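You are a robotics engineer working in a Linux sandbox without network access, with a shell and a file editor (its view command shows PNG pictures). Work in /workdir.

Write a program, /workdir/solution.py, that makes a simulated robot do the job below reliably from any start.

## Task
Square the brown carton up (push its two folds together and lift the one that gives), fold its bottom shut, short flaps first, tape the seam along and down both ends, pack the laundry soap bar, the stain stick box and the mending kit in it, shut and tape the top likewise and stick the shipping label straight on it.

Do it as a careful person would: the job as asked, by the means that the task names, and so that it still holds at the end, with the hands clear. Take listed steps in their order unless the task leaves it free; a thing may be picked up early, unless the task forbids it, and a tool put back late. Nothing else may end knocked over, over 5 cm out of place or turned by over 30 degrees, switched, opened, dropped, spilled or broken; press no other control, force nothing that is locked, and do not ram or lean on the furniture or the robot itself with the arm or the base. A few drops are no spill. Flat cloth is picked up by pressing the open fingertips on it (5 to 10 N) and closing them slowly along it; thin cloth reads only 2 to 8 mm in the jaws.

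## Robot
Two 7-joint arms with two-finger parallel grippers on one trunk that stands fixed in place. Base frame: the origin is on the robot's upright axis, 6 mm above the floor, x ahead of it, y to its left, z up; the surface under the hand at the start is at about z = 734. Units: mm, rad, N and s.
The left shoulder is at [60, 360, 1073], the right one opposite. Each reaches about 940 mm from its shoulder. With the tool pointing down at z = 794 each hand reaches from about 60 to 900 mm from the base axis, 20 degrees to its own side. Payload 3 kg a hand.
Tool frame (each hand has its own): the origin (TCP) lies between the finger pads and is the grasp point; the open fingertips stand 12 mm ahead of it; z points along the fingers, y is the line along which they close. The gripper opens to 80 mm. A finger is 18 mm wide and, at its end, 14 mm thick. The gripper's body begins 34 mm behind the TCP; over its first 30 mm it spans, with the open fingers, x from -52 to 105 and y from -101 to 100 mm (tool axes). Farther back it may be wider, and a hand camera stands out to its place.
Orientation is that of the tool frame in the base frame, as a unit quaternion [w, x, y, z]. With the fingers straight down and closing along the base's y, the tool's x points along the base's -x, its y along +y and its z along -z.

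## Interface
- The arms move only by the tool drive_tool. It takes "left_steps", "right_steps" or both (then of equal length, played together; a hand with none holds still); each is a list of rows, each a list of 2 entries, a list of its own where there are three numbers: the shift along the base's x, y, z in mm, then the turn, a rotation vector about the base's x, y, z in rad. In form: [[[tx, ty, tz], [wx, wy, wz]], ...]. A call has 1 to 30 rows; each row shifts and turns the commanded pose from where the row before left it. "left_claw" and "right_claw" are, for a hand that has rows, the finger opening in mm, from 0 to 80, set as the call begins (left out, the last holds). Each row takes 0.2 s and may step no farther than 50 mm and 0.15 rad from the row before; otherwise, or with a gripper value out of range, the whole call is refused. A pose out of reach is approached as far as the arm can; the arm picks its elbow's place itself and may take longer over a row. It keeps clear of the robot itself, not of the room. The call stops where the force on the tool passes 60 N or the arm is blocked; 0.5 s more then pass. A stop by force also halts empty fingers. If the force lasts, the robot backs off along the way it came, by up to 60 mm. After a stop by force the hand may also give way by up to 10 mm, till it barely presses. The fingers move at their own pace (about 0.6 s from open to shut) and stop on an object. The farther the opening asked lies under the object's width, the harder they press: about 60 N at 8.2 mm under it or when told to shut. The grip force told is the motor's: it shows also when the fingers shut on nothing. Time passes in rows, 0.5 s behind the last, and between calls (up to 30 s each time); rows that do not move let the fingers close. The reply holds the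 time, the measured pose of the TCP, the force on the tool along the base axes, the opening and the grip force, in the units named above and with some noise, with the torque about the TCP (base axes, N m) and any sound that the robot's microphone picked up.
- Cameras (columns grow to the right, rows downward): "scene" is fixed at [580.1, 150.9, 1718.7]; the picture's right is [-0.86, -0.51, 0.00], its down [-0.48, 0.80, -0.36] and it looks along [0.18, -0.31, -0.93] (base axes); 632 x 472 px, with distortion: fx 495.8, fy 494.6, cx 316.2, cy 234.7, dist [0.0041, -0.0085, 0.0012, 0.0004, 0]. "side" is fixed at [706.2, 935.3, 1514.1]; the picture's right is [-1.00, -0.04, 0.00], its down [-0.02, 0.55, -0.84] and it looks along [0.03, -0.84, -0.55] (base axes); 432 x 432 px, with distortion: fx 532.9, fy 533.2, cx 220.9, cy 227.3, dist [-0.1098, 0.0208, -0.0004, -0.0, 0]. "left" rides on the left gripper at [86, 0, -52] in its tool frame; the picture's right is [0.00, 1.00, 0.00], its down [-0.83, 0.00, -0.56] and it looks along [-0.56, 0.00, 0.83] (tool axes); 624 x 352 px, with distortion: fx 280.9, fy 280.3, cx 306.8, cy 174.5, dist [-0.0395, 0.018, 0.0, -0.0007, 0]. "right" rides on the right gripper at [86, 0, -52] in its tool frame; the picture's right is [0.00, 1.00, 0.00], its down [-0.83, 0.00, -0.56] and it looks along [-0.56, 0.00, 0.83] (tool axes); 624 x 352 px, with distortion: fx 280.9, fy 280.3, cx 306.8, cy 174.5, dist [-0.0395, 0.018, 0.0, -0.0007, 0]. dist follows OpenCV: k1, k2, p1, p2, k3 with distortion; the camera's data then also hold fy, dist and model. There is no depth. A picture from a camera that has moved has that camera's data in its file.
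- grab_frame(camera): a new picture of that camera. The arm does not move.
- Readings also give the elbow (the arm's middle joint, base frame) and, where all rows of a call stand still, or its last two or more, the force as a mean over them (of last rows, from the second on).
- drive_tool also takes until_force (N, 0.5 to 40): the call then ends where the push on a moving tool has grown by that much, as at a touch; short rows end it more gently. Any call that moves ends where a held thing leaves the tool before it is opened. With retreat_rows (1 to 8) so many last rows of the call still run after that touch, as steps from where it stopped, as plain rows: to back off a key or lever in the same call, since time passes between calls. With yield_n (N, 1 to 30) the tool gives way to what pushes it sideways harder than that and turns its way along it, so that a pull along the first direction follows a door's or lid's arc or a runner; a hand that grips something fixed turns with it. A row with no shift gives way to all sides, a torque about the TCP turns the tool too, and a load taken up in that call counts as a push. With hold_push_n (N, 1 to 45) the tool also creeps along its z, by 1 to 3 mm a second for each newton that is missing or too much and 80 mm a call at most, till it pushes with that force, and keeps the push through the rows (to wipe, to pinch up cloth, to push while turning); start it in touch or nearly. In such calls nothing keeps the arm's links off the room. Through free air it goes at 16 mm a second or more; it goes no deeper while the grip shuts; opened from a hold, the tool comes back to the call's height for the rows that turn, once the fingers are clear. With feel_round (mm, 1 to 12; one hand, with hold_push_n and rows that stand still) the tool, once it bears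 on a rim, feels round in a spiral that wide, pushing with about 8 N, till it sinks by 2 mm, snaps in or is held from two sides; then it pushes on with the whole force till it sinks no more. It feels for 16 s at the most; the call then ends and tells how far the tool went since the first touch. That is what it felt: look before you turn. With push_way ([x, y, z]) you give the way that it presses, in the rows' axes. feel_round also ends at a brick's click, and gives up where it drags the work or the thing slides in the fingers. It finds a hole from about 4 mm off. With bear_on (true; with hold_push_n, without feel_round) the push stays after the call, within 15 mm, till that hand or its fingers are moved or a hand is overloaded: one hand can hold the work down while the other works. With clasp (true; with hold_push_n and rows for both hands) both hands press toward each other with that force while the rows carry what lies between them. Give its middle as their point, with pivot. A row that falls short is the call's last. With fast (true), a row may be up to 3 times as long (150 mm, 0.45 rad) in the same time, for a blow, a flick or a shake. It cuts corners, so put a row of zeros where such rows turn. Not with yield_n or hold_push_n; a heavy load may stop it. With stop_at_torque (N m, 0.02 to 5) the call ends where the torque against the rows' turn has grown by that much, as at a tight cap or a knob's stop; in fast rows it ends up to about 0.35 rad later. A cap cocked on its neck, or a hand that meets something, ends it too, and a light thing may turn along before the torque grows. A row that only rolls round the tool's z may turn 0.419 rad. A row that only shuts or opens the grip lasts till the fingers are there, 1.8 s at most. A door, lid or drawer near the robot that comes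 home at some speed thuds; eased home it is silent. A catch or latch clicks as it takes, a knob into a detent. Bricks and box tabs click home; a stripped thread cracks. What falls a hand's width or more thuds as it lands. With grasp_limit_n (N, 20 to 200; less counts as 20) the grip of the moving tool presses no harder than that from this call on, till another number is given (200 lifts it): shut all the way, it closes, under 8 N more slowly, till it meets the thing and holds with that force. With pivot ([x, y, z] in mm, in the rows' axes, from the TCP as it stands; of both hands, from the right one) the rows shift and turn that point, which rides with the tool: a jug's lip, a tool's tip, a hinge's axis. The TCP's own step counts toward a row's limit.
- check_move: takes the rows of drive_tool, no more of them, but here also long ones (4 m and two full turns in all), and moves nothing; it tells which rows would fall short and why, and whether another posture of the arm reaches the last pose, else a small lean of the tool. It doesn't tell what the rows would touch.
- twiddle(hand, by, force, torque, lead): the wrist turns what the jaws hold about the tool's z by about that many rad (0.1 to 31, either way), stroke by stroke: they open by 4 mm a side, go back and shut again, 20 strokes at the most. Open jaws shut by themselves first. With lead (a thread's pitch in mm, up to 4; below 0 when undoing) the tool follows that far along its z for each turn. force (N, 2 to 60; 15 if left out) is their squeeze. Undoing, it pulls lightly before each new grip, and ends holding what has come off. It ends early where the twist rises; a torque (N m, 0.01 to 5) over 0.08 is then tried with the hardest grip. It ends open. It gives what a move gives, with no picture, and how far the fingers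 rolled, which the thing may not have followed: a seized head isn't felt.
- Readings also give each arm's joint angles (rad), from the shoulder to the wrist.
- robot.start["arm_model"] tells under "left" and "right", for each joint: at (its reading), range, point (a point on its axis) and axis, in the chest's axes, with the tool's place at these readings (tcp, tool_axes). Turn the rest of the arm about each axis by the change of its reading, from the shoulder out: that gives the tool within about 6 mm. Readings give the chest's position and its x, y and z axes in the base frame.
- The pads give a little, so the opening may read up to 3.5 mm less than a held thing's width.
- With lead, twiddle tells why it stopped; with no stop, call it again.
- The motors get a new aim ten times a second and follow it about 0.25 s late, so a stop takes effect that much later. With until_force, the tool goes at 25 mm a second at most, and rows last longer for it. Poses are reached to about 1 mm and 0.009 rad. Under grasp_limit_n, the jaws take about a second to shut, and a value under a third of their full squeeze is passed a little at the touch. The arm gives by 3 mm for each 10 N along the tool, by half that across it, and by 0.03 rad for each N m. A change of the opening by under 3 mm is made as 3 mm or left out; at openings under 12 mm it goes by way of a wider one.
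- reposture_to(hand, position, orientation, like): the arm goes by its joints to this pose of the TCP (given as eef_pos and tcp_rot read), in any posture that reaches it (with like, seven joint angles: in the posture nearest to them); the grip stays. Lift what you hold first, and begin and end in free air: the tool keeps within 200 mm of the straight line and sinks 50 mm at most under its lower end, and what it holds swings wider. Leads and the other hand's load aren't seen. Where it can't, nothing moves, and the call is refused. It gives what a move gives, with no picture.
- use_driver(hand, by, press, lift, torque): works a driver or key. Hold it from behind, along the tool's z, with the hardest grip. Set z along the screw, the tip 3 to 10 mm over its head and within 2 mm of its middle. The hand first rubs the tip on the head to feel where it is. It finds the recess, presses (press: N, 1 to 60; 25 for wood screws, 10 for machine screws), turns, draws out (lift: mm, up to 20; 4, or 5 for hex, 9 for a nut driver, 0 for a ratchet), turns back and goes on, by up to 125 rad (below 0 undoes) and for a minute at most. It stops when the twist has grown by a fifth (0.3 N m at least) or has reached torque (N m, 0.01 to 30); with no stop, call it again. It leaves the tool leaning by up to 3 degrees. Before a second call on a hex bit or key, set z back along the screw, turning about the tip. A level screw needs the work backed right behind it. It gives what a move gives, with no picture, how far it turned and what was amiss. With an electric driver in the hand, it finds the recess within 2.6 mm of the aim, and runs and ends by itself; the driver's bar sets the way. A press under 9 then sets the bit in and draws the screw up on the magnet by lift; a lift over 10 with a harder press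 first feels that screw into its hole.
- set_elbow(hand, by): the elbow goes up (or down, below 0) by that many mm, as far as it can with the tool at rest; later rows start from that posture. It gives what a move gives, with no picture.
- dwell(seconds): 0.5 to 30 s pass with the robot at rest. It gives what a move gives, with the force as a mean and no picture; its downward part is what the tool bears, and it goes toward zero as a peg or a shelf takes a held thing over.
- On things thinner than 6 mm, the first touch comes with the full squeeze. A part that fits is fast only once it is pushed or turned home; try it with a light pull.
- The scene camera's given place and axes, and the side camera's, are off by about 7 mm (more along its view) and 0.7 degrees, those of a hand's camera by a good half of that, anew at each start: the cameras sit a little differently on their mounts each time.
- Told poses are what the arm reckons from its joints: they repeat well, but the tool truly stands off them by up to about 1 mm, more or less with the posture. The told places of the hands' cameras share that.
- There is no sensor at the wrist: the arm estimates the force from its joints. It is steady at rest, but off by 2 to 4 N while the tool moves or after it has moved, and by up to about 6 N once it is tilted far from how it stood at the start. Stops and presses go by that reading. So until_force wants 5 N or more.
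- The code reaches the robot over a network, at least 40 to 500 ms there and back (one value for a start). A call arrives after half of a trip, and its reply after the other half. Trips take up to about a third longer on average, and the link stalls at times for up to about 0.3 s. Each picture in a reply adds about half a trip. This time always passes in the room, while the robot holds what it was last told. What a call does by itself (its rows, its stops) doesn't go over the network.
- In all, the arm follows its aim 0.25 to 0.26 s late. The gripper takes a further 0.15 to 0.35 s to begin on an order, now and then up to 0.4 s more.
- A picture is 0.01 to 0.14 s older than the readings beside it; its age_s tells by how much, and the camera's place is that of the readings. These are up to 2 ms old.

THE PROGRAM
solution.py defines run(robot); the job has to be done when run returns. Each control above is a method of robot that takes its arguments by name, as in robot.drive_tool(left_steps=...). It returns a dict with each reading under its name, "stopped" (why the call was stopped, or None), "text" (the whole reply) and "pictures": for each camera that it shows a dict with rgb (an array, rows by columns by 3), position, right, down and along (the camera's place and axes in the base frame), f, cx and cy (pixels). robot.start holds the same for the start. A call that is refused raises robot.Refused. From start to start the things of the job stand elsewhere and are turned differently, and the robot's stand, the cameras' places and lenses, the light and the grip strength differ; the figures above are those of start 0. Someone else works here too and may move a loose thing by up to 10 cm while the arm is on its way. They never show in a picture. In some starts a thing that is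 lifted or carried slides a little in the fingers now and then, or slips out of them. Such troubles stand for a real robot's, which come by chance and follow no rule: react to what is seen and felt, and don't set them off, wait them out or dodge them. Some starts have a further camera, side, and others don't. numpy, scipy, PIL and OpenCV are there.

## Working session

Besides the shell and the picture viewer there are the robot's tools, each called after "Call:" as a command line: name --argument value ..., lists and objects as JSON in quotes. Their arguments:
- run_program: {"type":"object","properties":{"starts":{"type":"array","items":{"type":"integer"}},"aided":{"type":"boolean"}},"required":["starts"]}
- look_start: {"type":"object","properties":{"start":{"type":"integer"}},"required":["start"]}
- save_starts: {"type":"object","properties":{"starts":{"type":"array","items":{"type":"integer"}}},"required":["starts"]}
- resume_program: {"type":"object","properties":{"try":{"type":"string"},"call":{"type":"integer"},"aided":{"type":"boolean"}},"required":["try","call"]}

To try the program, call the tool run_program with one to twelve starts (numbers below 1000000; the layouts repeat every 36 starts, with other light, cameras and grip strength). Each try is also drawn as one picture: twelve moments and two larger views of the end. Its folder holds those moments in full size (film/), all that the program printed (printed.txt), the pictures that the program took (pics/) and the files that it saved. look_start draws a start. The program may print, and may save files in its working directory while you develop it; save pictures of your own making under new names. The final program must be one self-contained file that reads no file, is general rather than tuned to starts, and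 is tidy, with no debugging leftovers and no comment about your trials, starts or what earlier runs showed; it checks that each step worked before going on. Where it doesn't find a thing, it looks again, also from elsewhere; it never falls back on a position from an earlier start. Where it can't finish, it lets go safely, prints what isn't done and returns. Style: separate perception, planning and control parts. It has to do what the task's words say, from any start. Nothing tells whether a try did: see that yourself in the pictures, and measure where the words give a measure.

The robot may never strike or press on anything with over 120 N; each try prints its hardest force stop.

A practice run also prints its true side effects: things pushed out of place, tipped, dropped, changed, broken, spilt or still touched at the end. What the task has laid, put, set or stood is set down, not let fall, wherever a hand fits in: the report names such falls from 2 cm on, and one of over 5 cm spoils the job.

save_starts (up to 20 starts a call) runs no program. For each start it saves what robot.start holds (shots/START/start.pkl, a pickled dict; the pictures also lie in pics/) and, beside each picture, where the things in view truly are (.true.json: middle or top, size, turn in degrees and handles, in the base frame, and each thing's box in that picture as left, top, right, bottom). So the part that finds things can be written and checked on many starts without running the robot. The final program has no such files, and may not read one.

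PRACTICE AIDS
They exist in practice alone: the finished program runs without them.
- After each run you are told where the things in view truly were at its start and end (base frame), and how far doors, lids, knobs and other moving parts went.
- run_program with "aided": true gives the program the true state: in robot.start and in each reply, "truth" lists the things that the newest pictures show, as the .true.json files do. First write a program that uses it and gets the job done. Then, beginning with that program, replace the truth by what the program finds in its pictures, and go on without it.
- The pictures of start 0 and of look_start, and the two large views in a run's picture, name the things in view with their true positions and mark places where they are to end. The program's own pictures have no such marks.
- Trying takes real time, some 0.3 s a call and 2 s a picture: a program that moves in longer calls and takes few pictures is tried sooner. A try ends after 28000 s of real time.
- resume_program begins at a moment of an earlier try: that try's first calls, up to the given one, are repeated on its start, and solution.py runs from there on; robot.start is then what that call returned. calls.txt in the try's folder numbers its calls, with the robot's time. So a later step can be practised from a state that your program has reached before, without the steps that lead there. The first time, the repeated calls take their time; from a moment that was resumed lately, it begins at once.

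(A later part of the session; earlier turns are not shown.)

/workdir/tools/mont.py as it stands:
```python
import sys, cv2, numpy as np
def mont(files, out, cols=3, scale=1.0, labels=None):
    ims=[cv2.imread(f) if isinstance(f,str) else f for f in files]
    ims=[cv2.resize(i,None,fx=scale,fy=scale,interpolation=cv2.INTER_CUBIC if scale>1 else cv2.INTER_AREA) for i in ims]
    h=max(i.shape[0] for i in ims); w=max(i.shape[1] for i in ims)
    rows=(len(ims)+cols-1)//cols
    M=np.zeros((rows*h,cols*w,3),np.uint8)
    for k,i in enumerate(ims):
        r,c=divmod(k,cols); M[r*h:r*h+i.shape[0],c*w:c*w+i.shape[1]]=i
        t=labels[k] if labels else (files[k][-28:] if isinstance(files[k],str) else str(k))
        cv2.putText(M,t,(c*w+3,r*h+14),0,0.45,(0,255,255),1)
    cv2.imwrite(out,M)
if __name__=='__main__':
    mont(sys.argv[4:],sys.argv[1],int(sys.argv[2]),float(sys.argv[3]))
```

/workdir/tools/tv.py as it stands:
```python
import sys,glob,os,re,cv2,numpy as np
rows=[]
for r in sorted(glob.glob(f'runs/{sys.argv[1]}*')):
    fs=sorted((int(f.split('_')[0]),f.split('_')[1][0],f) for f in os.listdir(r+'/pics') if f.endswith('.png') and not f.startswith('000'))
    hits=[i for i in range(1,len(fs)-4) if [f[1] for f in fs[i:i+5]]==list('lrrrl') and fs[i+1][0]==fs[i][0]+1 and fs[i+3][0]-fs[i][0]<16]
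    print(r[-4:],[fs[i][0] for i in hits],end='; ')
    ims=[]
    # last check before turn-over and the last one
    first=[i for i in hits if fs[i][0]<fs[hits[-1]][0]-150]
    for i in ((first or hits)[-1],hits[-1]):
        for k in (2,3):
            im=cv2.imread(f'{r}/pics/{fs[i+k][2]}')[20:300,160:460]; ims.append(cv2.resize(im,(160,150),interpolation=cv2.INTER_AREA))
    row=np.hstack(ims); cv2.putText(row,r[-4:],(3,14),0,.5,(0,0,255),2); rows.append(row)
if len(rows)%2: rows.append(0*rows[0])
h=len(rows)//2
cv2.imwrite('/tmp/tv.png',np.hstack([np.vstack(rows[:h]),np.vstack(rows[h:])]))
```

Call:
run_program --starts '[2137,2138,2139,2140,2141,2142,2143,2144,2145,2146,2147,2148]'

```text
start 2137: the program ran to its end; ended at 1242 s after 568 calls; force stops 0; side effects: none; picture: runs/149_start2137/film.png
truly, at the start (base frame, mm): brown carton middle [670.0, -179.0, 741.0], turned -95.0 degrees; laundry soap bar middle [606.0, 27.0, 756.0], turned -5.0 degrees; brown carton inside top [625.0, -176.0, 828.0], turned -95.0 degrees; stain stick box middle [612.0, 106.0, 757.0], turned -5.0 degrees; mending kit middle [717.0, 93.0, 753.0], turned -95.0 degrees; shipping label middle [820.0, 65.0, 815.0], turned -95.0 degrees; brown carton back wall middle [656.0, -348.0, 751.0], turned to 178.0 degrees (shut 90.0, open 0.0); brown carton back bottom flap middle [563.0, -341.0, 751.0], turned to 0.0 degrees (shut 90.0, open 0.0); brown carton right wall middle [653.0, -384.0, 744.0], turned to 2.0 degrees (shut 90.0, open 0.0); brown carton right bottom flap middle [564.0, -376.0, 744.0], turned to -0.0 degrees (shut 90.0, open 0.0); brown carton back top flap middle [750.0, -356.0, 751.0], turned to 0.0 degrees (shut 90.0, open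 0.0); brown carton front bottom flap middle [576.0, -172.0, 741.0], turned to 0.0 degrees (shut 90.0, open 0.0); brown carton left wall middle [673.0, -144.0, 748.0], turned to 2.0 degrees (shut 90.0, open 0.0); brown carton right top flap middle [743.0, -391.0, 744.0], turned to -0.0 degrees (shut 90.0, open 0.0); brown carton left bottom flap middle [583.0, -137.0, 748.0], turned to 0.0 degrees (shut 90.0, open 0.0); label feeder middle [846.0, 63.0, 777.0], turned -95.0 degrees
truly, at the end (base frame, mm): brown carton middle [699.0, -11.0, 792.0], turned -10.0 degrees; laundry soap bar middle [662.0, -106.0, 762.0], turned -99.0 degrees; brown carton inside top [683.0, -97.0, 747.0], turned -10.0 degrees; stain stick box middle [709.0, -131.0, 763.0], turned 84.0 degrees; mending kit middle [676.0, -133.0, 795.0], turned 81.0 degrees; shipping label middle [690.0, -50.0, 844.0], turned -99.0 degrees; blue tape gun middle [659.0, -614.0, 768.0], turned 5.0 degrees
truly, parts that move: brown carton back wall turns from 90 (shut) to 0 (open) degrees: 178 at the start, 45 to 178 on the way, 92.2 at the end; brown carton back bottom flap turns from 90 (shut) to 0 (open) degrees: 0 at the start, -0.1 to 90.3 on the way, 90 at the end; brown carton right wall turns from 90 (shut) to 0 (open) degrees: 2 at the start, 2 to 135 on the way, 87.8 at the end; brown carton right bottom flap turns from 90 (shut) to 0 (open) degrees: -0 at the start, -0 to 151.4 on the way, 89.7 at the end; brown carton back top flap turns from 90 (shut) to 0 (open) degrees: 0 at the start, -0.5 to 90.4 on the way, 90.2 at the end; brown carton front bottom flap turns from 90 (shut) to 0 (open) degrees: 0 at the start, 0 to 90.3 on the way, 90 at the end; brown carton left wall turns from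 90 (shut) to 0 (open) degrees: 2 at the start, 2 to 135 on the way, 87.8 at the end; brown carton right top flap turns from 90 (shut) to 0 (open) degrees: -0 at the start, -0 to 153.2 on the way, 91.7 at the end

start 2138: the program ran to its end; ended at 1375 s after 599 calls; force stops 0; side effects: none; picture: runs/149_start2138/film.png
truly, at the start (base frame, mm): brown carton middle [743.0, -250.0, 744.0], turned -90.0 degrees; laundry soap bar middle [557.0, -25.0, 759.0], turned -143.0 degrees; brown carton inside top [698.0, -250.0, 831.0], turned -90.0 degrees; stain stick box middle [537.0, 91.0, 760.0], turned 8.0 degrees; mending kit middle [669.0, 89.0, 756.0], turned -93.0 degrees; shipping label middle [778.0, -13.0, 817.0], turned -79.0 degrees; brown carton back bottom flap middle [650.0, -421.0, 754.0], turned to 0.0 degrees (shut 90.0, open 0.0); brown carton front bottom flap middle [649.0, -251.0, 744.0], turned to 0.0 degrees (shut 90.0, open 0.0); brown carton back wall middle [744.0, -420.0, 754.0], turned to 178.0 degrees (shut 90.0, open 0.0); brown carton left bottom flap middle [653.0, -216.0, 751.0], turned to 0.0 degrees (shut 90.0, open 0.0); brown carton left wall middle [743.0, -215.0, 751.0], turned to 2.0 degrees (shut 90.0, open 0.0); label feeder middle [804.0, -8.0, 780.0], turned -79.0 degrees; brown carton back top flap middle [838.0, -419.0, 754.0], turned to 0.0 degrees (shut 90.0, open 0.0); brown carton front top flap middle [837.0, -249.0, 744.0], turned to 0.0 degrees (shut 90.0, open 0.0); brown carton left top flap middle [833.0, -214.0, 751.0], turned to 0.0 degrees (shut 90.0, open 0.0); blue tape gun middle [744.0, -636.0, 771.0], turned 19.0 degrees
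truly, at the end (base frame, mm): brown carton middle [712.0, -121.0, 795.0], turned -10.0 degrees; laundry soap bar middle [675.0, -215.0, 765.0], turned -100.0 degrees; brown carton inside top [697.0, -207.0, 750.0], turned -10.0 degrees; stain stick box middle [720.0, -238.0, 766.0], turned 82.0 degrees; mending kit middle [688.0, -241.0, 797.0], turned 81.0 degrees; shipping label middle [705.0, -163.0, 847.0], turned -99.0 degrees
truly, parts that move: brown carton back bottom flap turns from 90 (shut) to 0 (open) degrees: 0 at the start, -0.2 to 90.3 on the way, 90 at the end; brown carton front bottom flap turns from 90 (shut) to 0 (open) degrees: 0 at the start, -0.1 to 90.3 on the way, 90 at the end; brown carton back wall turns from 90 (shut) to 0 (open) degrees: 178 at the start, 45 to 178 on the way, 92.2 at the end; brown carton left bottom flap turns from 90 (shut) to 0 (open) degrees: 0 at the start, 0 to 151.4 on the way, 89.7 at the end; brown carton left wall turns from 90 (shut) to 0 (open) degrees: 2 at the start, 2 to 135 on the way, 87.8 at the end; brown carton back top flap turns from 90 (shut) to 0 (open) degrees: 0 at the start, -0.2 to 90.3 on the way, 90.2 at the end; brown carton front top flap turns from 90 (shut) to 0 (open) degrees: 0 at the start, 0 to 90.3 on the way, 90.2 at the end; brown carton left top flap turns from 90 (shut) to 0 (open) degrees: 0 at the start, -1.4 to 154.4 on the way, 92.6 at the end

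start 2139: the program ran to its end; ended at 1638 s after 648 calls; force stops 0; side effects: none; picture: runs/149_start2139/film.png
truly, at the start (base frame, mm): brown carton middle [635.0, -206.0, 744.0], turned -88.0 degrees; laundry soap bar middle [648.0, -24.0, 759.0], turned -178.0 degrees; brown carton inside top [590.0, -208.0, 831.0], turned -88.0 degrees; stain stick box middle [609.0, 71.0, 760.0], turned -8.0 degrees; mending kit middle [758.0, 3.0, 756.0], turned -88.0 degrees; shipping label middle [888.0, 22.0, 818.0], turned -99.0 degrees; brown carton back bottom flap middle [547.0, -380.0, 754.0], turned to 0.0 degrees (shut 90.0, open 0.0); brown carton back wall middle [641.0, -376.0, 754.0], turned to 178.0 degrees (shut 90.0, open 0.0); brown carton front bottom flap middle [541.0, -210.0, 744.0], turned to 0.0 degrees (shut 90.0, open 0.0); brown carton left bottom flap middle [544.0, -175.0, 751.0], turned to 0.0 degrees (shut 90.0, open 0.0); brown carton back top flap middle [735.0, -373.0, 754.0], turned to 0.0 degrees (shut 90.0, open 0.0); brown carton left wall middle [634.0, -171.0, 751.0], turned to 2.0 degrees (shut 90.0, open 0.0); brown carton front top flap middle [729.0, -203.0, 744.0], turned to 0.0 degrees (shut 90.0, open 0.0); brown carton left top flap middle [723.0, -168.0, 751.0], turned to 0.0 degrees (shut 90.0, open 0.0); blue tape gun middle [707.0, -597.0, 771.0], turned 22.0 degrees
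truly, at the end (base frame, mm): brown carton middle [680.0, -181.0, 795.0], turned 170.0 degrees; laundry soap bar middle [667.0, -111.0, 765.0], turned 81.0 degrees; brown carton inside top [695.0, -95.0, 750.0], turned 170.0 degrees; stain stick box middle [712.0, -127.0, 766.0], turned 81.0 degrees; mending kit middle [681.0, -131.0, 797.0], turned 82.0 degrees; shipping label middle [697.0, -51.0, 847.0], turned -99.0 degrees
truly, parts that move: brown carton back bottom flap turns from 90 (shut) to 0 (open) degrees: 0 at the start, 0 to 90.3 on the way, 90 at the end; brown carton back wall turns from 90 (shut) to 0 (open) degrees: 178 at the start, 45 to 178 on the way, 92.2 at the end; brown carton front bottom flap turns from 90 (shut) to 0 (open) degrees: 0 at the start, -0.3 to 90.3 on the way, 90 at the end; brown carton left bottom flap turns from 90 (shut) to 0 (open) degrees: 0 at the start, 0 to 152.4 on the way, 89.7 at the end; brown carton back top flap turns from 90 (shut) to 0 (open) degrees: 0 at the start, 0 to 90.3 on the way, 90.2 at the end; brown carton left wall turns from 90 (shut) to 0 (open) degrees: 2 at the start, 2 to 135 on the way, 87.8 at the end; brown carton front top flap turns from 90 (shut) to 0 (open) degrees: 0 at the start, -1 to 90.4 on the way, 90.2 at the end; brown carton left top flap turns from 90 (shut) to 0 (open) degrees: 0 at the start, 0 to 151.6 on the way, 91.1 at the end

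start 2140: the program ran to its end; ended at 1645 s after 683 calls; force stops 0; side effects: none; picture: runs/149_start2140/film.png
truly, at the start (base frame, mm): brown carton middle [714.0, -145.0, 741.0], turned -78.0 degrees; laundry soap bar middle [643.0, 61.0, 756.0], turned 47.0 degrees; brown carton inside top [671.0, -154.0, 828.0], turned -78.0 degrees; stain stick box middle [641.0, 171.0, 757.0], turned 6.0 degrees; mending kit middle [746.0, 176.0, 753.0], turned -84.0 degrees; shipping label middle [852.0, 166.0, 815.0], turned -84.0 degrees; brown carton front bottom flap middle [623.0, -165.0, 741.0], turned to 0.0 degrees (shut 90.0, open 0.0); brown carton left bottom flap middle [619.0, -129.0, 748.0], turned to 0.0 degrees (shut 90.0, open 0.0); brown carton back bottom flap middle [659.0, -331.0, 751.0], turned to 0.0 degrees (shut 90.0, open 0.0); brown carton right bottom flap middle [670.0, -364.0, 744.0], turned to -0.0 degrees (shut 90.0, open 0.0); brown carton left wall middle [707.0, -110.0, 748.0], turned to 2.0 degrees (shut 90.0, open 0.0); brown carton back wall middle [750.0, -311.0, 751.0], turned to 178.0 degrees (shut 90.0, open 0.0); brown carton right wall middle [758.0, -345.0, 744.0], turned to 2.0 degrees (shut 90.0, open 0.0)
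truly, at the end (base frame, mm): brown carton middle [683.0, -153.0, 792.0], turned 170.0 degrees; laundry soap bar middle [670.0, -75.0, 762.0], turned 80.0 degrees; brown carton inside top [698.0, -67.0, 747.0], turned 170.0 degrees; stain stick box middle [716.0, -102.0, 763.0], turned 80.0 degrees; mending kit middle [682.0, -101.0, 794.0], turned 82.0 degrees; shipping label middle [697.0, -23.0, 844.0], turned -99.0 degrees
truly, parts that move: brown carton front bottom flap turns from 90 (shut) to 0 (open) degrees: 0 at the start, 0 to 90.3 on the way, 90 at the end; brown carton left bottom flap turns from 90 (shut) to 0 (open) degrees: 0 at the start, 0 to 150.8 on the way, 89.7 at the end; brown carton back bottom flap turns from 90 (shut) to 0 (open) degrees: 0 at the start, -0.6 to 90.3 on the way, 90 at the end; brown carton right bottom flap turns from 90 (shut) to 0 (open) degrees: -0 at the start, -0 to 153.4 on the way, 89.7 at the end; brown carton left wall turns from 90 (shut) to 0 (open) degrees: 2 at the start, 2 to 135 on the way, 87.8 at the end; brown carton back wall turns from 90 (shut) to 0 (open) degrees: 178 at the start, 45 to 178 on the way, 92.2 at the end; brown carton right wall turns from 90 (shut) to 0 (open) degrees: 2 at the start, 2 to 135 on the way, 87.8 at the end; brown carton left top flap turns from 90 (shut) to 0 (open) degrees: 0 at the start, 0 to 148.2 on the way, 90 at the end

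start 2141: the program ran to its end; ended at 1681 s after 792 calls; force stops 0; side effects: none; picture: runs/149_start2141/film.png
truly, at the start (base frame, mm): brown carton middle [715.0, -206.0, 750.0], turned -91.0 degrees; laundry soap bar middle [643.0, -35.0, 765.0], turned -176.0 degrees; brown carton inside top [671.0, -205.0, 837.0], turned -91.0 degrees; stain stick box middle [560.0, 68.0, 766.0], turned -13.0 degrees; mending kit middle [737.0, 10.0, 762.0], turned -88.0 degrees; shipping label middle [851.0, 14.0, 823.0], turned -72.0 degrees; brown carton back bottom flap middle [618.0, -374.0, 760.0], turned to 0.0 degrees (shut 90.0, open 0.0); brown carton front bottom flap middle [622.0, -204.0, 750.0], turned to 0.0 degrees (shut 90.0, open 0.0); brown carton left bottom flap middle [626.0, -169.0, 757.0], turned to 0.0 degrees (shut 90.0, open 0.0); brown carton right bottom flap middle [621.0, -409.0, 753.0], turned to -0.0 degrees (shut 90.0, open 0.0); brown carton back wall middle [711.0, -376.0, 760.0], turned to 178.0 degrees (shut 90.0, open 0.0); brown carton left wall middle [716.0, -171.0, 757.0], turned to 2.0 degrees (shut 90.0, open 0.0); brown carton right wall middle [711.0, -411.0, 753.0], turned to 2.0 degrees (shut 90.0, open 0.0); brown carton back top flap middle [805.0, -378.0, 760.0], turned to 0.0 degrees (shut 90.0, open 0.0); brown carton front top flap middle [809.0, -208.0, 750.0], turned to 0.0 degrees (shut 90.0, open 0.0); brown carton left top flap middle [806.0, -173.0, 757.0], turned to 0.0 degrees (shut 90.0, open 0.0)
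truly, at the end (base frame, mm): brown carton middle [602.0, -354.0, 800.0], turned -170.0 degrees; laundry soap bar middle [602.0, -257.0, 771.0], turned 102.0 degrees; brown carton inside top [587.0, -269.0, 756.0], turned -170.0 degrees; stain stick box middle [552.0, -247.0, 772.0], turned 102.0 degrees; mending kit middle [580.0, -235.0, 803.0], turned -79.0 degrees; shipping label middle [573.0, -225.0, 853.0], turned -79.0 degrees; brown carton right top flap middle [506.0, -282.0, 845.0], turned to 93.6 degrees (shut 90.0, open 0.0); brown carton right wall middle [464.0, -291.0, 800.0], turned to 87.9 degrees (shut 90.0, open 0.0); brown carton front top flap middle [594.0, -312.0, 851.0], turned to 90.2 degrees (shut 90.0, open 0.0)
truly, parts that move: brown carton back bottom flap turns from 90 (shut) to 0 (open) degrees: 0 at the start, -0.9 to 90.4 on the way, 90 at the end; brown carton front bottom flap turns from 90 (shut) to 0 (open) degrees: 0 at the start, 0 to 90.3 on the way, 90 at the end; brown carton left bottom flap turns from 90 (shut) to 0 (open) degrees: 0 at the start, 0 to 149.5 on the way, 89.7 at the end; brown carton right bottom flap turns from 90 (shut) to 0 (open) degrees: -0 at the start, -0 to 152.6 on the way, 89.7 at the end; brown carton back wall turns from 90 (shut) to 0 (open) degrees: 178 at the start, 45 to 178 on the way, 92.1 at the end; brown carton left wall turns from 90 (shut) to 0 (open) degrees: 2 at the start, 2 to 135 on the way, 87.9 at the end; brown carton right wall turns from 90 (shut) to 0 (open) degrees: 2 at the start, 2 to 135 on the way, 87.9 at the end; brown carton back top flap turns from 90 (shut) to 0 (open) degrees: 0 at the start, -0.2 to 90.4 on the way, 90.3 at the end

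start 2142: the program ran to its end; ended at 1517 s after 607 calls; force stops 0; side effects: none; picture: runs/149_start2142/film.png
truly, at the start (base frame, mm): brown carton middle [677.0, -153.0, 742.0], turned -90.0 degrees; laundry soap bar middle [595.0, 46.0, 758.0], turned 0.0 degrees; brown carton inside top [632.0, -154.0, 829.0], turned -90.0 degrees; stain stick box middle [595.0, 126.0, 759.0], turned 0.0 degrees; mending kit middle [703.0, 74.0, 755.0], turned 86.0 degrees; shipping label middle [805.0, 102.0, 816.0], turned -90.0 degrees; brown carton back bottom flap middle [584.0, -324.0, 752.0], turned to 0.0 degrees (shut 90.0, open 0.0); brown carton back wall middle [678.0, -323.0, 752.0], turned to 178.0 degrees (shut 90.0, open 0.0); brown carton right bottom flap middle [588.0, -359.0, 745.0], turned to -0.0 degrees (shut 90.0, open 0.0); brown carton right wall middle [678.0, -359.0, 745.0], turned to 2.0 degrees (shut 90.0, open 0.0); brown carton front bottom flap middle [583.0, -154.0, 742.0], turned to 0.0 degrees (shut 90.0, open 0.0); brown carton left bottom flap middle [586.0, -119.0, 749.0], turned to 0.0 degrees (shut 90.0, open 0.0); brown carton back top flap middle [772.0, -323.0, 752.0], turned to 0.0 degrees (shut 90.0, open 0.0); brown carton left wall middle [676.0, -118.0, 749.0], turned to 2.0 degrees (shut 90.0, open 0.0); brown carton front top flap middle [770.0, -153.0, 742.0], turned to 0.0 degrees (shut 90.0, open 0.0); brown carton left top flap middle [766.0, -118.0, 749.0], turned to 0.0 degrees (shut 90.0, open 0.0)
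truly, at the end (base frame, mm): brown carton middle [704.0, 12.0, 793.0], turned -11.0 degrees; laundry soap bar middle [667.0, -81.0, 764.0], turned 79.0 degrees; brown carton inside top [688.0, -74.0, 749.0], turned -11.0 degrees; stain stick box middle [715.0, -105.0, 765.0], turned 84.0 degrees; mending kit middle [679.0, -109.0, 796.0], turned -100.0 degrees; shipping label middle [698.0, -29.0, 846.0], turned -99.0 degrees
truly, parts that move: brown carton back bottom flap turns from 90 (shut) to 0 (open) degrees: 0 at the start, -1.2 to 90.4 on the way, 90 at the end; brown carton back wall turns from 90 (shut) to 0 (open) degrees: 178 at the start, 45 to 178 on the way, 92.2 at the end; brown carton right bottom flap turns from 90 (shut) to 0 (open) degrees: -0 at the start, -0 to 154.8 on the way, 89.7 at the end; brown carton right wall turns from 90 (shut) to 0 (open) degrees: 2 at the start, 2 to 135 on the way, 87.8 at the end; brown carton front bottom flap turns from 90 (shut) to 0 (open) degrees: 0 at the start, -1.2 to 90.4 on the way, 90 at the end; brown carton left bottom flap turns from 90 (shut) to 0 (open) degrees: 0 at the start, 0 to 153.3 on the way, 89.7 at the end; brown carton back top flap turns from 90 (shut) to 0 (open) degrees: 0 at the start, -0.5 to 90.3 on the way, 90.2 at the end; brown carton left wall turns from 90 (shut) to 0 (open) degrees: 2 at the start, 2 to 135 on the way, 87.8 at the end

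start 2143: the program ran to its end; ended at 1685 s after 795 calls; force stops 0; side effects: none; picture: runs/149_start2143/film.png
truly, at the start (base frame, mm): brown carton middle [691.0, -92.0, 750.0], turned -96.0 degrees; laundry soap bar middle [641.0, 93.0, 766.0], turned -50.0 degrees; brown carton inside top [646.0, -88.0, 837.0], turned -96.0 degrees; stain stick box middle [641.0, 195.0, 767.0], turned -6.0 degrees; mending kit middle [745.0, 178.0, 763.0], turned -96.0 degrees; shipping label middle [847.0, 147.0, 824.0], turned -96.0 degrees; brown carton back bottom flap middle [579.0, -251.0, 760.0], turned to 0.0 degrees (shut 90.0, open 0.0); brown carton right bottom flap middle [579.0, -287.0, 753.0], turned to -0.0 degrees (shut 90.0, open 0.0); brown carton back wall middle [673.0, -261.0, 760.0], turned to 178.0 degrees (shut 90.0, open 0.0); brown carton right wall middle [669.0, -296.0, 753.0], turned to 2.0 degrees (shut 90.0, open 0.0); brown carton back top flap middle [766.0, -271.0, 760.0], turned to 0.0 degrees (shut 90.0, open 0.0); brown carton right top flap middle [758.0, -306.0, 753.0], turned to -0.0 degrees (shut 90.0, open 0.0); brown carton front bottom flap middle [597.0, -82.0, 750.0], turned to 0.0 degrees (shut 90.0, open 0.0); brown carton left bottom flap middle [605.0, -48.0, 757.0], turned to 0.0 degrees (shut 90.0, open 0.0); blue tape gun middle [668.0, -529.0, 778.0], turned 4.0 degrees; brown carton left wall middle [695.0, -58.0, 757.0], turned to 2.0 degrees (shut 90.0, open 0.0)
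truly, at the end (base frame, mm): brown carton middle [701.0, 20.0, 801.0], turned -10.0 degrees; laundry soap bar middle [710.0, -81.0, 771.0], turned -98.0 degrees; brown carton inside top [686.0, -66.0, 757.0], turned -10.0 degrees; stain stick box middle [661.0, -91.0, 772.0], turned -98.0 degrees; shipping label middle [693.0, -23.0, 854.0], turned -99.0 degrees; blue tape gun middle [669.0, -529.0, 778.0], turned 3.0 degrees
truly, parts that move: brown carton back bottom flap turns from 90 (shut) to 0 (open) degrees: 0 at the start, 0 to 90.3 on the way, 90 at the end; brown carton right bottom flap turns from 90 (shut) to 0 (open) degrees: -0 at the start, -0 to 152.7 on the way, 89.7 at the end; brown carton back wall turns from 90 (shut) to 0 (open) degrees: 178 at the start, 45 to 178 on the way, 91.8 at the end; brown carton right wall turns from 90 (shut) to 0 (open) degrees: 2 at the start, 2 to 135 on the way, 88.2 at the end; brown carton back top flap turns from 90 (shut) to 0 (open) degrees: 0 at the start, -0.2 to 90.4 on the way, 90.2 at the end; brown carton right top flap turns from 90 (shut) to 0 (open) degrees: -0 at the start, -0 to 153.5 on the way, 91.9 at the end; brown carton front bottom flap turns from 90 (shut) to 0 (open) degrees: 0 at the start, 0 to 90.4 on the way, 90 at the end; brown carton left bottom flap turns from 90 (shut) to 0 (open) degrees: 0 at the start, 0 to 150 on the way, 89.7 at the end

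start 2144: the program ran to its end; ended at 1299 s after 541 calls; force stops 0; side effects: none; picture: runs/149_start2144/film.png
truly, at the start (base frame, mm): brown carton middle [647.0, -159.0, 747.0], turned -111.0 degrees; laundry soap bar middle [532.0, 41.0, 762.0], turned 91.0 degrees; brown carton inside top [605.0, -143.0, 834.0], turned -111.0 degrees; stain stick box middle [518.0, 137.0, 763.0], turned 0.0 degrees; mending kit middle [644.0, 127.0, 759.0], turned -11.0 degrees; shipping label middle [764.0, 94.0, 821.0], turned -108.0 degrees; brown carton back bottom flap middle [499.0, -285.0, 757.0], turned to 0.0 degrees (shut 90.0, open 0.0); brown carton back wall middle [587.0, -318.0, 757.0], turned to 178.0 degrees (shut 90.0, open 0.0); brown carton front bottom flap middle [559.0, -126.0, 747.0], turned to 0.0 degrees (shut 90.0, open 0.0); brown carton back top flap middle [675.0, -351.0, 757.0], turned to 0.0 degrees (shut 90.0, open 0.0); label feeder middle [789.0, 86.0, 783.0], turned -108.0 degrees; brown carton left bottom flap middle [575.0, -94.0, 754.0], turned to 0.0 degrees (shut 90.0, open 0.0); brown carton left wall middle [659.0, -126.0, 754.0], turned to 2.0 degrees (shut 90.0, open 0.0); brown carton front top flap middle [734.0, -192.0, 747.0], turned to 0.0 degrees (shut 90.0, open 0.0); brown carton left top flap middle [743.0, -158.0, 754.0], turned to 0.0 degrees (shut 90.0, open 0.0); blue tape gun middle [627.0, -590.0, 774.0], turned 28.0 degrees
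truly, at the end (base frame, mm): brown carton middle [684.0, 6.0, 798.0], turned -9.0 degrees; laundry soap bar middle [687.0, -97.0, 768.0], turned -100.0 degrees; brown carton inside top [670.0, -79.0, 753.0], turned -9.0 degrees; stain stick box middle [640.0, -101.0, 769.0], turned 80.0 degrees; mending kit middle [657.0, -112.0, 801.0], turned -100.0 degrees; shipping label middle [671.0, -34.0, 850.0], turned -99.0 degrees; blue tape gun middle [626.0, -590.0, 774.0], turned 28.0 degrees
truly, parts that move: brown carton back bottom flap turns from 90 (shut) to 0 (open) degrees: 0 at the start, -0.3 to 90.4 on the way, 90 at the end; brown carton back wall turns from 90 (shut) to 0 (open) degrees: 178 at the start, 45 to 178 on the way, 88 at the end; brown carton front bottom flap turns from 90 (shut) to 0 (open) degrees: 0 at the start, 0 to 90.3 on the way, 90 at the end; brown carton back top flap turns from 90 (shut) to 0 (open) degrees: 0 at the start, -1.5 to 90.3 on the way, 90.2 at the end; brown carton left bottom flap turns from 90 (shut) to 0 (open) degrees: 0 at the start, 0 to 151.3 on the way, 89.7 at the end; brown carton left wall turns from 90 (shut) to 0 (open) degrees: 2 at the start, 2 to 135 on the way, 92 at the end; brown carton front top flap turns from 90 (shut) to 0 (open) degrees: 0 at the start, -0.3 to 90.3 on the way, 90.2 at the end; brown carton left top flap turns from 90 (shut) to 0 (open) degrees: 0 at the start, 0 to 150.8 on the way, 90.4 at the end

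start 2145: the program ran to its end; ended at 1354 s after 554 calls; force stops 0; side effects: none; picture: runs/149_start2145/film.png
truly, at the start (base frame, mm): brown carton middle [631.0, -192.0, 745.0], turned -100.0 degrees; laundry soap bar middle [496.0, 2.0, 760.0], turned -180.0 degrees; brown carton inside top [587.0, -184.0, 832.0], turned -100.0 degrees; stain stick box middle [488.0, 76.0, 761.0], turned -10.0 degrees; mending kit middle [629.0, -2.0, 757.0], turned 115.0 degrees; shipping label middle [747.0, 76.0, 819.0], turned -80.0 degrees; brown carton back bottom flap middle [510.0, -344.0, 755.0], turned to 0.0 degrees (shut 90.0, open 0.0); brown carton front bottom flap middle [538.0, -176.0, 745.0], turned to 0.0 degrees (shut 90.0, open 0.0); brown carton back wall middle [603.0, -359.0, 755.0], turned to 178.0 degrees (shut 90.0, open 0.0); brown carton left bottom flap middle [548.0, -142.0, 752.0], turned to 0.0 degrees (shut 90.0, open 0.0); brown carton left wall middle [637.0, -157.0, 752.0], turned to 2.0 degrees (shut 90.0, open 0.0); label feeder middle [772.0, 80.0, 781.0], turned -80.0 degrees; brown carton back top flap middle [695.0, -375.0, 755.0], turned to 0.0 degrees (shut 90.0, open 0.0); brown carton front top flap middle [723.0, -207.0, 745.0], turned to 0.0 degrees (shut 90.0, open 0.0); brown carton left top flap middle [725.0, -172.0, 752.0], turned to 0.0 degrees (shut 90.0, open 0.0)
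truly, at the end (base frame, mm): brown carton middle [656.0, -196.0, 796.0], turned 165.0 degrees; laundry soap bar middle [655.0, -119.0, 766.0], turned -105.0 degrees; brown carton inside top [679.0, -113.0, 751.0], turned 165.0 degrees; stain stick box middle [697.0, -146.0, 767.0], turned 75.0 degrees; mending kit middle [664.0, -148.0, 798.0], turned 74.0 degrees; shipping label middle [689.0, -68.0, 848.0], turned -104.0 degrees
truly, parts that move: brown carton back bottom flap turns from 90 (shut) to 0 (open) degrees: 0 at the start, -0.2 to 90.4 on the way, 90 at the end; brown carton front bottom flap turns from 90 (shut) to 0 (open) degrees: 0 at the start, 0 to 90.4 on the way, 90 at the end; brown carton back wall turns from 90 (shut) to 0 (open) degrees: 178 at the start, 45 to 178 on the way, 89.1 at the end; brown carton left bottom flap turns from 90 (shut) to 0 (open) degrees: 0 at the start, 0 to 150.5 on the way, 89.7 at the end; brown carton left wall turns from 90 (shut) to 0 (open) degrees: 2 at the start, 2 to 135 on the way, 90.9 at the end; brown carton back top flap turns from 90 (shut) to 0 (open) degrees: 0 at the start, -1.5 to 90.3 on the way, 90.2 at the end; brown carton front top flap turns from 90 (shut) to 0 (open) degrees: 0 at the start, -0.1 to 90.3 on the way, 90.2 at the end; brown carton left top flap turns from 90 (shut) to 0 (open) degrees: 0 at the start, 0 to 149.8 on the way, 89.9 at the end

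start 2146: the program ran to its end; ended at 1280 s after 549 calls; force stops 0; side effects: pc label is still touched; picture: runs/149_start2146/film.png
truly, at the start (base frame, mm): brown carton middle [626.0, -76.0, 745.0], turned -76.0 degrees; laundry soap bar middle [471.0, 73.0, 760.0], turned -154.0 degrees; brown carton inside top [583.0, -87.0, 832.0], turned -76.0 degrees; stain stick box middle [473.0, 149.0, 761.0], turned 6.0 degrees; mending kit middle [603.0, 148.0, 757.0], turned -82.0 degrees; shipping label middle [714.0, 144.0, 819.0], turned -81.0 degrees; brown carton back bottom flap middle [577.0, -264.0, 755.0], turned to 0.0 degrees (shut 90.0, open 0.0); brown carton back wall middle [668.0, -241.0, 755.0], turned to 178.0 degrees (shut 90.0, open 0.0); label feeder middle [740.0, 148.0, 781.0], turned -81.0 degrees; brown carton front bottom flap middle [535.0, -99.0, 745.0], turned to 0.0 degrees (shut 90.0, open 0.0); brown carton left bottom flap middle [530.0, -64.0, 752.0], turned to 0.0 degrees (shut 90.0, open 0.0); brown carton back top flap middle [759.0, -217.0, 755.0], turned to 0.0 degrees (shut 90.0, open 0.0); brown carton left wall middle [617.0, -42.0, 752.0], turned to 2.0 degrees (shut 90.0, open 0.0); brown carton front top flap middle [717.0, -53.0, 745.0], turned to 0.0 degrees (shut 90.0, open 0.0); brown carton left top flap middle [704.0, -20.0, 752.0], turned to 0.0 degrees (shut 90.0, open 0.0); blue tape gun middle [746.0, -549.0, 772.0], turned -3.0 degrees
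truly, at the end (base frame, mm): brown carton middle [682.0, 26.0, 796.0], turned -9.0 degrees; laundry soap bar middle [690.0, -74.0, 766.0], turned -99.0 degrees; brown carton inside top [668.0, -59.0, 751.0], turned -9.0 degrees; stain stick box middle [642.0, -84.0, 767.0], turned 82.0 degrees; mending kit middle [661.0, -95.0, 799.0], turned 81.0 degrees; shipping label middle [380.0, 421.0, 1024.0], turned 0.0 degrees
truly, parts that move: brown carton back bottom flap turns from 90 (shut) to 0 (open) degrees: 0 at the start, 0 to 90.3 on the way, 90 at the end; brown carton back wall turns from 90 (shut) to 0 (open) degrees: 178 at the start, 45 to 178 on the way, 92.2 at the end; brown carton front bottom flap turns from 90 (shut) to 0 (open) degrees: 0 at the start, -0.2 to 90.3 on the way, 90 at the end; brown carton left bottom flap turns from 90 (shut) to 0 (open) degrees: 0 at the start, 0 to 151.6 on the way, 89.7 at the end; brown carton back top flap turns from 90 (shut) to 0 (open) degrees: 0 at the start, -0.3 to 90.3 on the way, 90.2 at the end; brown carton left wall turns from 90 (shut) to 0 (open) degrees: 2 at the start, 2 to 135 on the way, 87.8 at the end; brown carton front top flap turns from 90 (shut) to 0 (open) degrees: 0 at the start, -0.1 to 90.3 on the way, 90.2 at the end; brown carton left top flap turns from 90 (shut) to 0 (open) degrees: 0 at the start, 0 to 153.3 on the way, 91.8 at the end
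Stopped: the label is not seen lying straight on the carton. Not done: stick the label on; put the tape gun back.

start 2147: the program ran to its end; ended at 1390 s after 604 calls; force stops 0; side effects: none; picture: runs/149_start2147/film.png
truly, at the start (base frame, mm): brown carton middle [722.0, -30.0, 749.0], turned -89.0 degrees; laundry soap bar middle [685.0, 180.0, 764.0], turned 99.0 degrees; brown carton inside top [677.0, -31.0, 836.0], turned -89.0 degrees; stain stick box middle [727.0, 282.0, 765.0], turned 25.0 degrees; mending kit middle [770.0, 171.0, 761.0], turned -107.0 degrees; shipping label middle [902.0, 270.0, 822.0], turned -90.0 degrees; brown carton back bottom flap middle [631.0, -201.0, 759.0], turned to 0.0 degrees (shut 90.0, open 0.0); brown carton back wall middle [725.0, -200.0, 759.0], turned to 178.0 degrees (shut 90.0, open 0.0); brown carton front bottom flap middle [628.0, -31.0, 749.0], turned to 0.0 degrees (shut 90.0, open 0.0); brown carton left bottom flap middle [631.0, 4.0, 756.0], turned to 0.0 degrees (shut 90.0, open 0.0); brown carton back top flap middle [819.0, -198.0, 759.0], turned to 0.0 degrees (shut 90.0, open 0.0); brown carton left wall middle [721.0, 5.0, 756.0], turned to 2.0 degrees (shut 90.0, open 0.0); brown carton front top flap middle [816.0, -28.0, 749.0], turned to 0.0 degrees (shut 90.0, open 0.0); brown carton left top flap middle [811.0, 7.0, 756.0], turned to 0.0 degrees (shut 90.0, open 0.0); blue tape gun middle [871.0, -404.0, 776.0], turned -10.0 degrees
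truly, at the end (base frame, mm): brown carton middle [734.0, -1.0, 800.0], turned -15.0 degrees; laundry soap bar middle [734.0, -100.0, 770.0], turned 76.0 degrees; brown carton inside top [711.0, -84.0, 755.0], turned -15.0 degrees; stain stick box middle [682.0, -105.0, 771.0], turned -103.0 degrees; mending kit middle [712.0, -120.0, 802.0], turned -103.0 degrees; shipping label middle [723.0, -43.0, 852.0], turned -104.0 degrees
truly, parts that move: brown carton back bottom flap turns from 90 (shut) to 0 (open) degrees: 0 at the start, 0 to 90.3 on the way, 90 at the end; brown carton back wall turns from 90 (shut) to 0 (open) degrees: 178 at the start, 45 to 178 on the way, 91.7 at the end; brown carton front bottom flap turns from 90 (shut) to 0 (open) degrees: 0 at the start, 0 to 90.3 on the way, 90 at the end; brown carton left bottom flap turns from 90 (shut) to 0 (open) degrees: 0 at the start, 0 to 149.6 on the way, 89.7 at the end; brown carton back top flap turns from 90 (shut) to 0 (open) degrees: 0 at the start, -0.1 to 90.4 on the way, 90.2 at the end; brown carton left wall turns from 90 (shut) to 0 (open) degrees: 2 at the start, 2 to 135 on the way, 88.3 at the end; brown carton front top flap turns from 90 (shut) to 0 (open) degrees: 0 at the start, 0 to 90.3 on the way, 90.2 at the end; brown carton left top flap turns from 90 (shut) to 0 (open) degrees: 0 at the start, 0 to 144.7 on the way, 90 at the end

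start 2148: the program ran to its end; ended at 1398 s after 563 calls; force stops 0; side effects: none; picture: runs/149_start2148/film.png
truly, at the start (base frame, mm): brown carton middle [571.0, -205.0, 744.0], turned -93.0 degrees; laundry soap bar middle [557.0, -5.0, 759.0], turned -17.0 degrees; brown carton inside top [527.0, -202.0, 831.0], turned -93.0 degrees; stain stick box middle [544.0, 100.0, 760.0], turned 17.0 degrees; mending kit middle [665.0, 39.0, 756.0], turned -92.0 degrees; shipping label middle [750.0, 14.0, 817.0], turned -87.0 degrees; brown carton back bottom flap middle [468.0, -369.0, 754.0], turned to 0.0 degrees (shut 90.0, open 0.0); brown carton right bottom flap middle [470.0, -404.0, 747.0], turned to -0.0 degrees (shut 90.0, open 0.0); brown carton back wall middle [561.0, -374.0, 754.0], turned to 178.0 degrees (shut 90.0, open 0.0); brown carton right wall middle [559.0, -409.0, 747.0], turned to 2.0 degrees (shut 90.0, open 0.0); brown carton front bottom flap middle [478.0, -199.0, 744.0], turned to 0.0 degrees (shut 90.0, open 0.0); brown carton back top flap middle [655.0, -380.0, 754.0], turned to 0.0 degrees (shut 90.0, open 0.0); brown carton right top flap middle [649.0, -414.0, 747.0], turned to -0.0 degrees (shut 90.0, open 0.0); brown carton left bottom flap middle [483.0, -164.0, 751.0], turned to 0.0 degrees (shut 90.0, open 0.0); brown carton left wall middle [573.0, -170.0, 751.0], turned to 2.0 degrees (shut 90.0, open 0.0); brown carton front top flap middle [665.0, -210.0, 744.0], turned to 0.0 degrees (shut 90.0, open 0.0)
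truly, at the end (base frame, mm): brown carton middle [719.0, -66.0, 795.0], turned -10.0 degrees; laundry soap bar middle [680.0, -163.0, 765.0], turned -100.0 degrees; brown carton inside top [703.0, -152.0, 750.0], turned -10.0 degrees; stain stick box middle [723.0, -185.0, 766.0], turned 80.0 degrees; mending kit middle [693.0, -187.0, 797.0], turned 81.0 degrees; shipping label middle [711.0, -108.0, 847.0], turned -100.0 degrees
truly, parts that move: brown carton back bottom flap turns from 90 (shut) to 0 (open) degrees: 0 at the start, -0.2 to 90.4 on the way, 90 at the end; brown carton right bottom flap turns from 90 (shut) to 0 (open) degrees: -0 at the start, -0 to 152.9 on the way, 89.7 at the end; brown carton back wall turns from 90 (shut) to 0 (open) degrees: 178 at the start, 45 to 178 on the way, 91.6 at the end; brown carton right wall turns from 90 (shut) to 0 (open) degrees: 2 at the start, 2 to 135 on the way, 88.4 at the end; brown carton front bottom flap turns from 90 (shut) to 0 (open) degrees: 0 at the start, 0 to 90.4 on the way, 90 at the end; brown carton back top flap turns from 90 (shut) to 0 (open) degrees: 0 at the start, -0.1 to 90.3 on the way, 90.2 at the end; brown carton right top flap turns from 90 (shut) to 0 (open) degrees: -0 at the start, -0 to 149 on the way, 90 at the end; brown carton left bottom flap turns from 90 (shut) to 0 (open) degrees: 0 at the start, 0 to 152.7 on the way, 89.7 at the end
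```

```bash
cd /workdir; timeout 500 ./py tools/tv.py 149_ 2>&1 | tail -3; ./py tools/mont.py /tmp/m.png 4 0.62 runs/149_*/film/11_*; ls runs/149_start2143/pics/*.png | wc -l; ls runs/149_start2143/pics/*.png | xargs -n1 basename | tr '\n' ' '
```

```text
2137 [198, 554]; 2138 [217, 594]; 2139 [248, 641]; 2140 [235, 682]; 2141 [787]; 2142 [195, 596]; 2143 [344, 793]; 2144 [201, 532]; 2145 [202, 544]; 2146 [205, 539]; 2147 [204, 596]; 2148 [179, 552]; 101
000_left.png 000_right.png 000_scene.png 000_side.png 003_left.png 004_right.png 008_left.png 009_right.png 012_left.png 013_right.png 036_left.png 040_right.png 044_left.png 045_right.png 048_left.png 069_left.png 070_right.png 083_left.png 084_right.png 087_left.png 101_left.png 102_right.png 114_left.png 115_right.png 128_left.png 129_right.png 141_left.png 142_right.png 153_right.png 167_right.png 171_right.png 174_right.png 195_right.png 198_right.png 202_right.png 205_right.png 227_right.png 230_right.png 233_right.png 251_right.png 254_right.png 258_right.png 270_right.png 273_right.png 277_right.png 280_left.png 281_right.png 284_right.png 287_right.png 299_right.png 344_left.png 345_right.png 348_right.png 351_right.png 372_left.png 373_right.png 385_left.png 386_right.png 389_left.png 417_left.png 455_left.png 472_left.png 475_left.png 478_left.png 481_left.png 484_left.png 499_left.png 537_left.png 558_left.png 572_left.png 576_left.png 579_left.png 582_left.png 586_left.png 592_left.png 606_left.png 620_left.png 624_left.png 627_left.png 630_left.png 649_left.png 685_left.png 705_left.png 715_left.png 716_right.png 727_left.png 728_right.png 739_left.png 740_right.png 750_right.png 793_left.png 794_right.png 797_right.png 801_right.png 805_left.png 813_right.png 818_right.png 831_left.png 832_right.png 850_left.png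 851_right.png 
```

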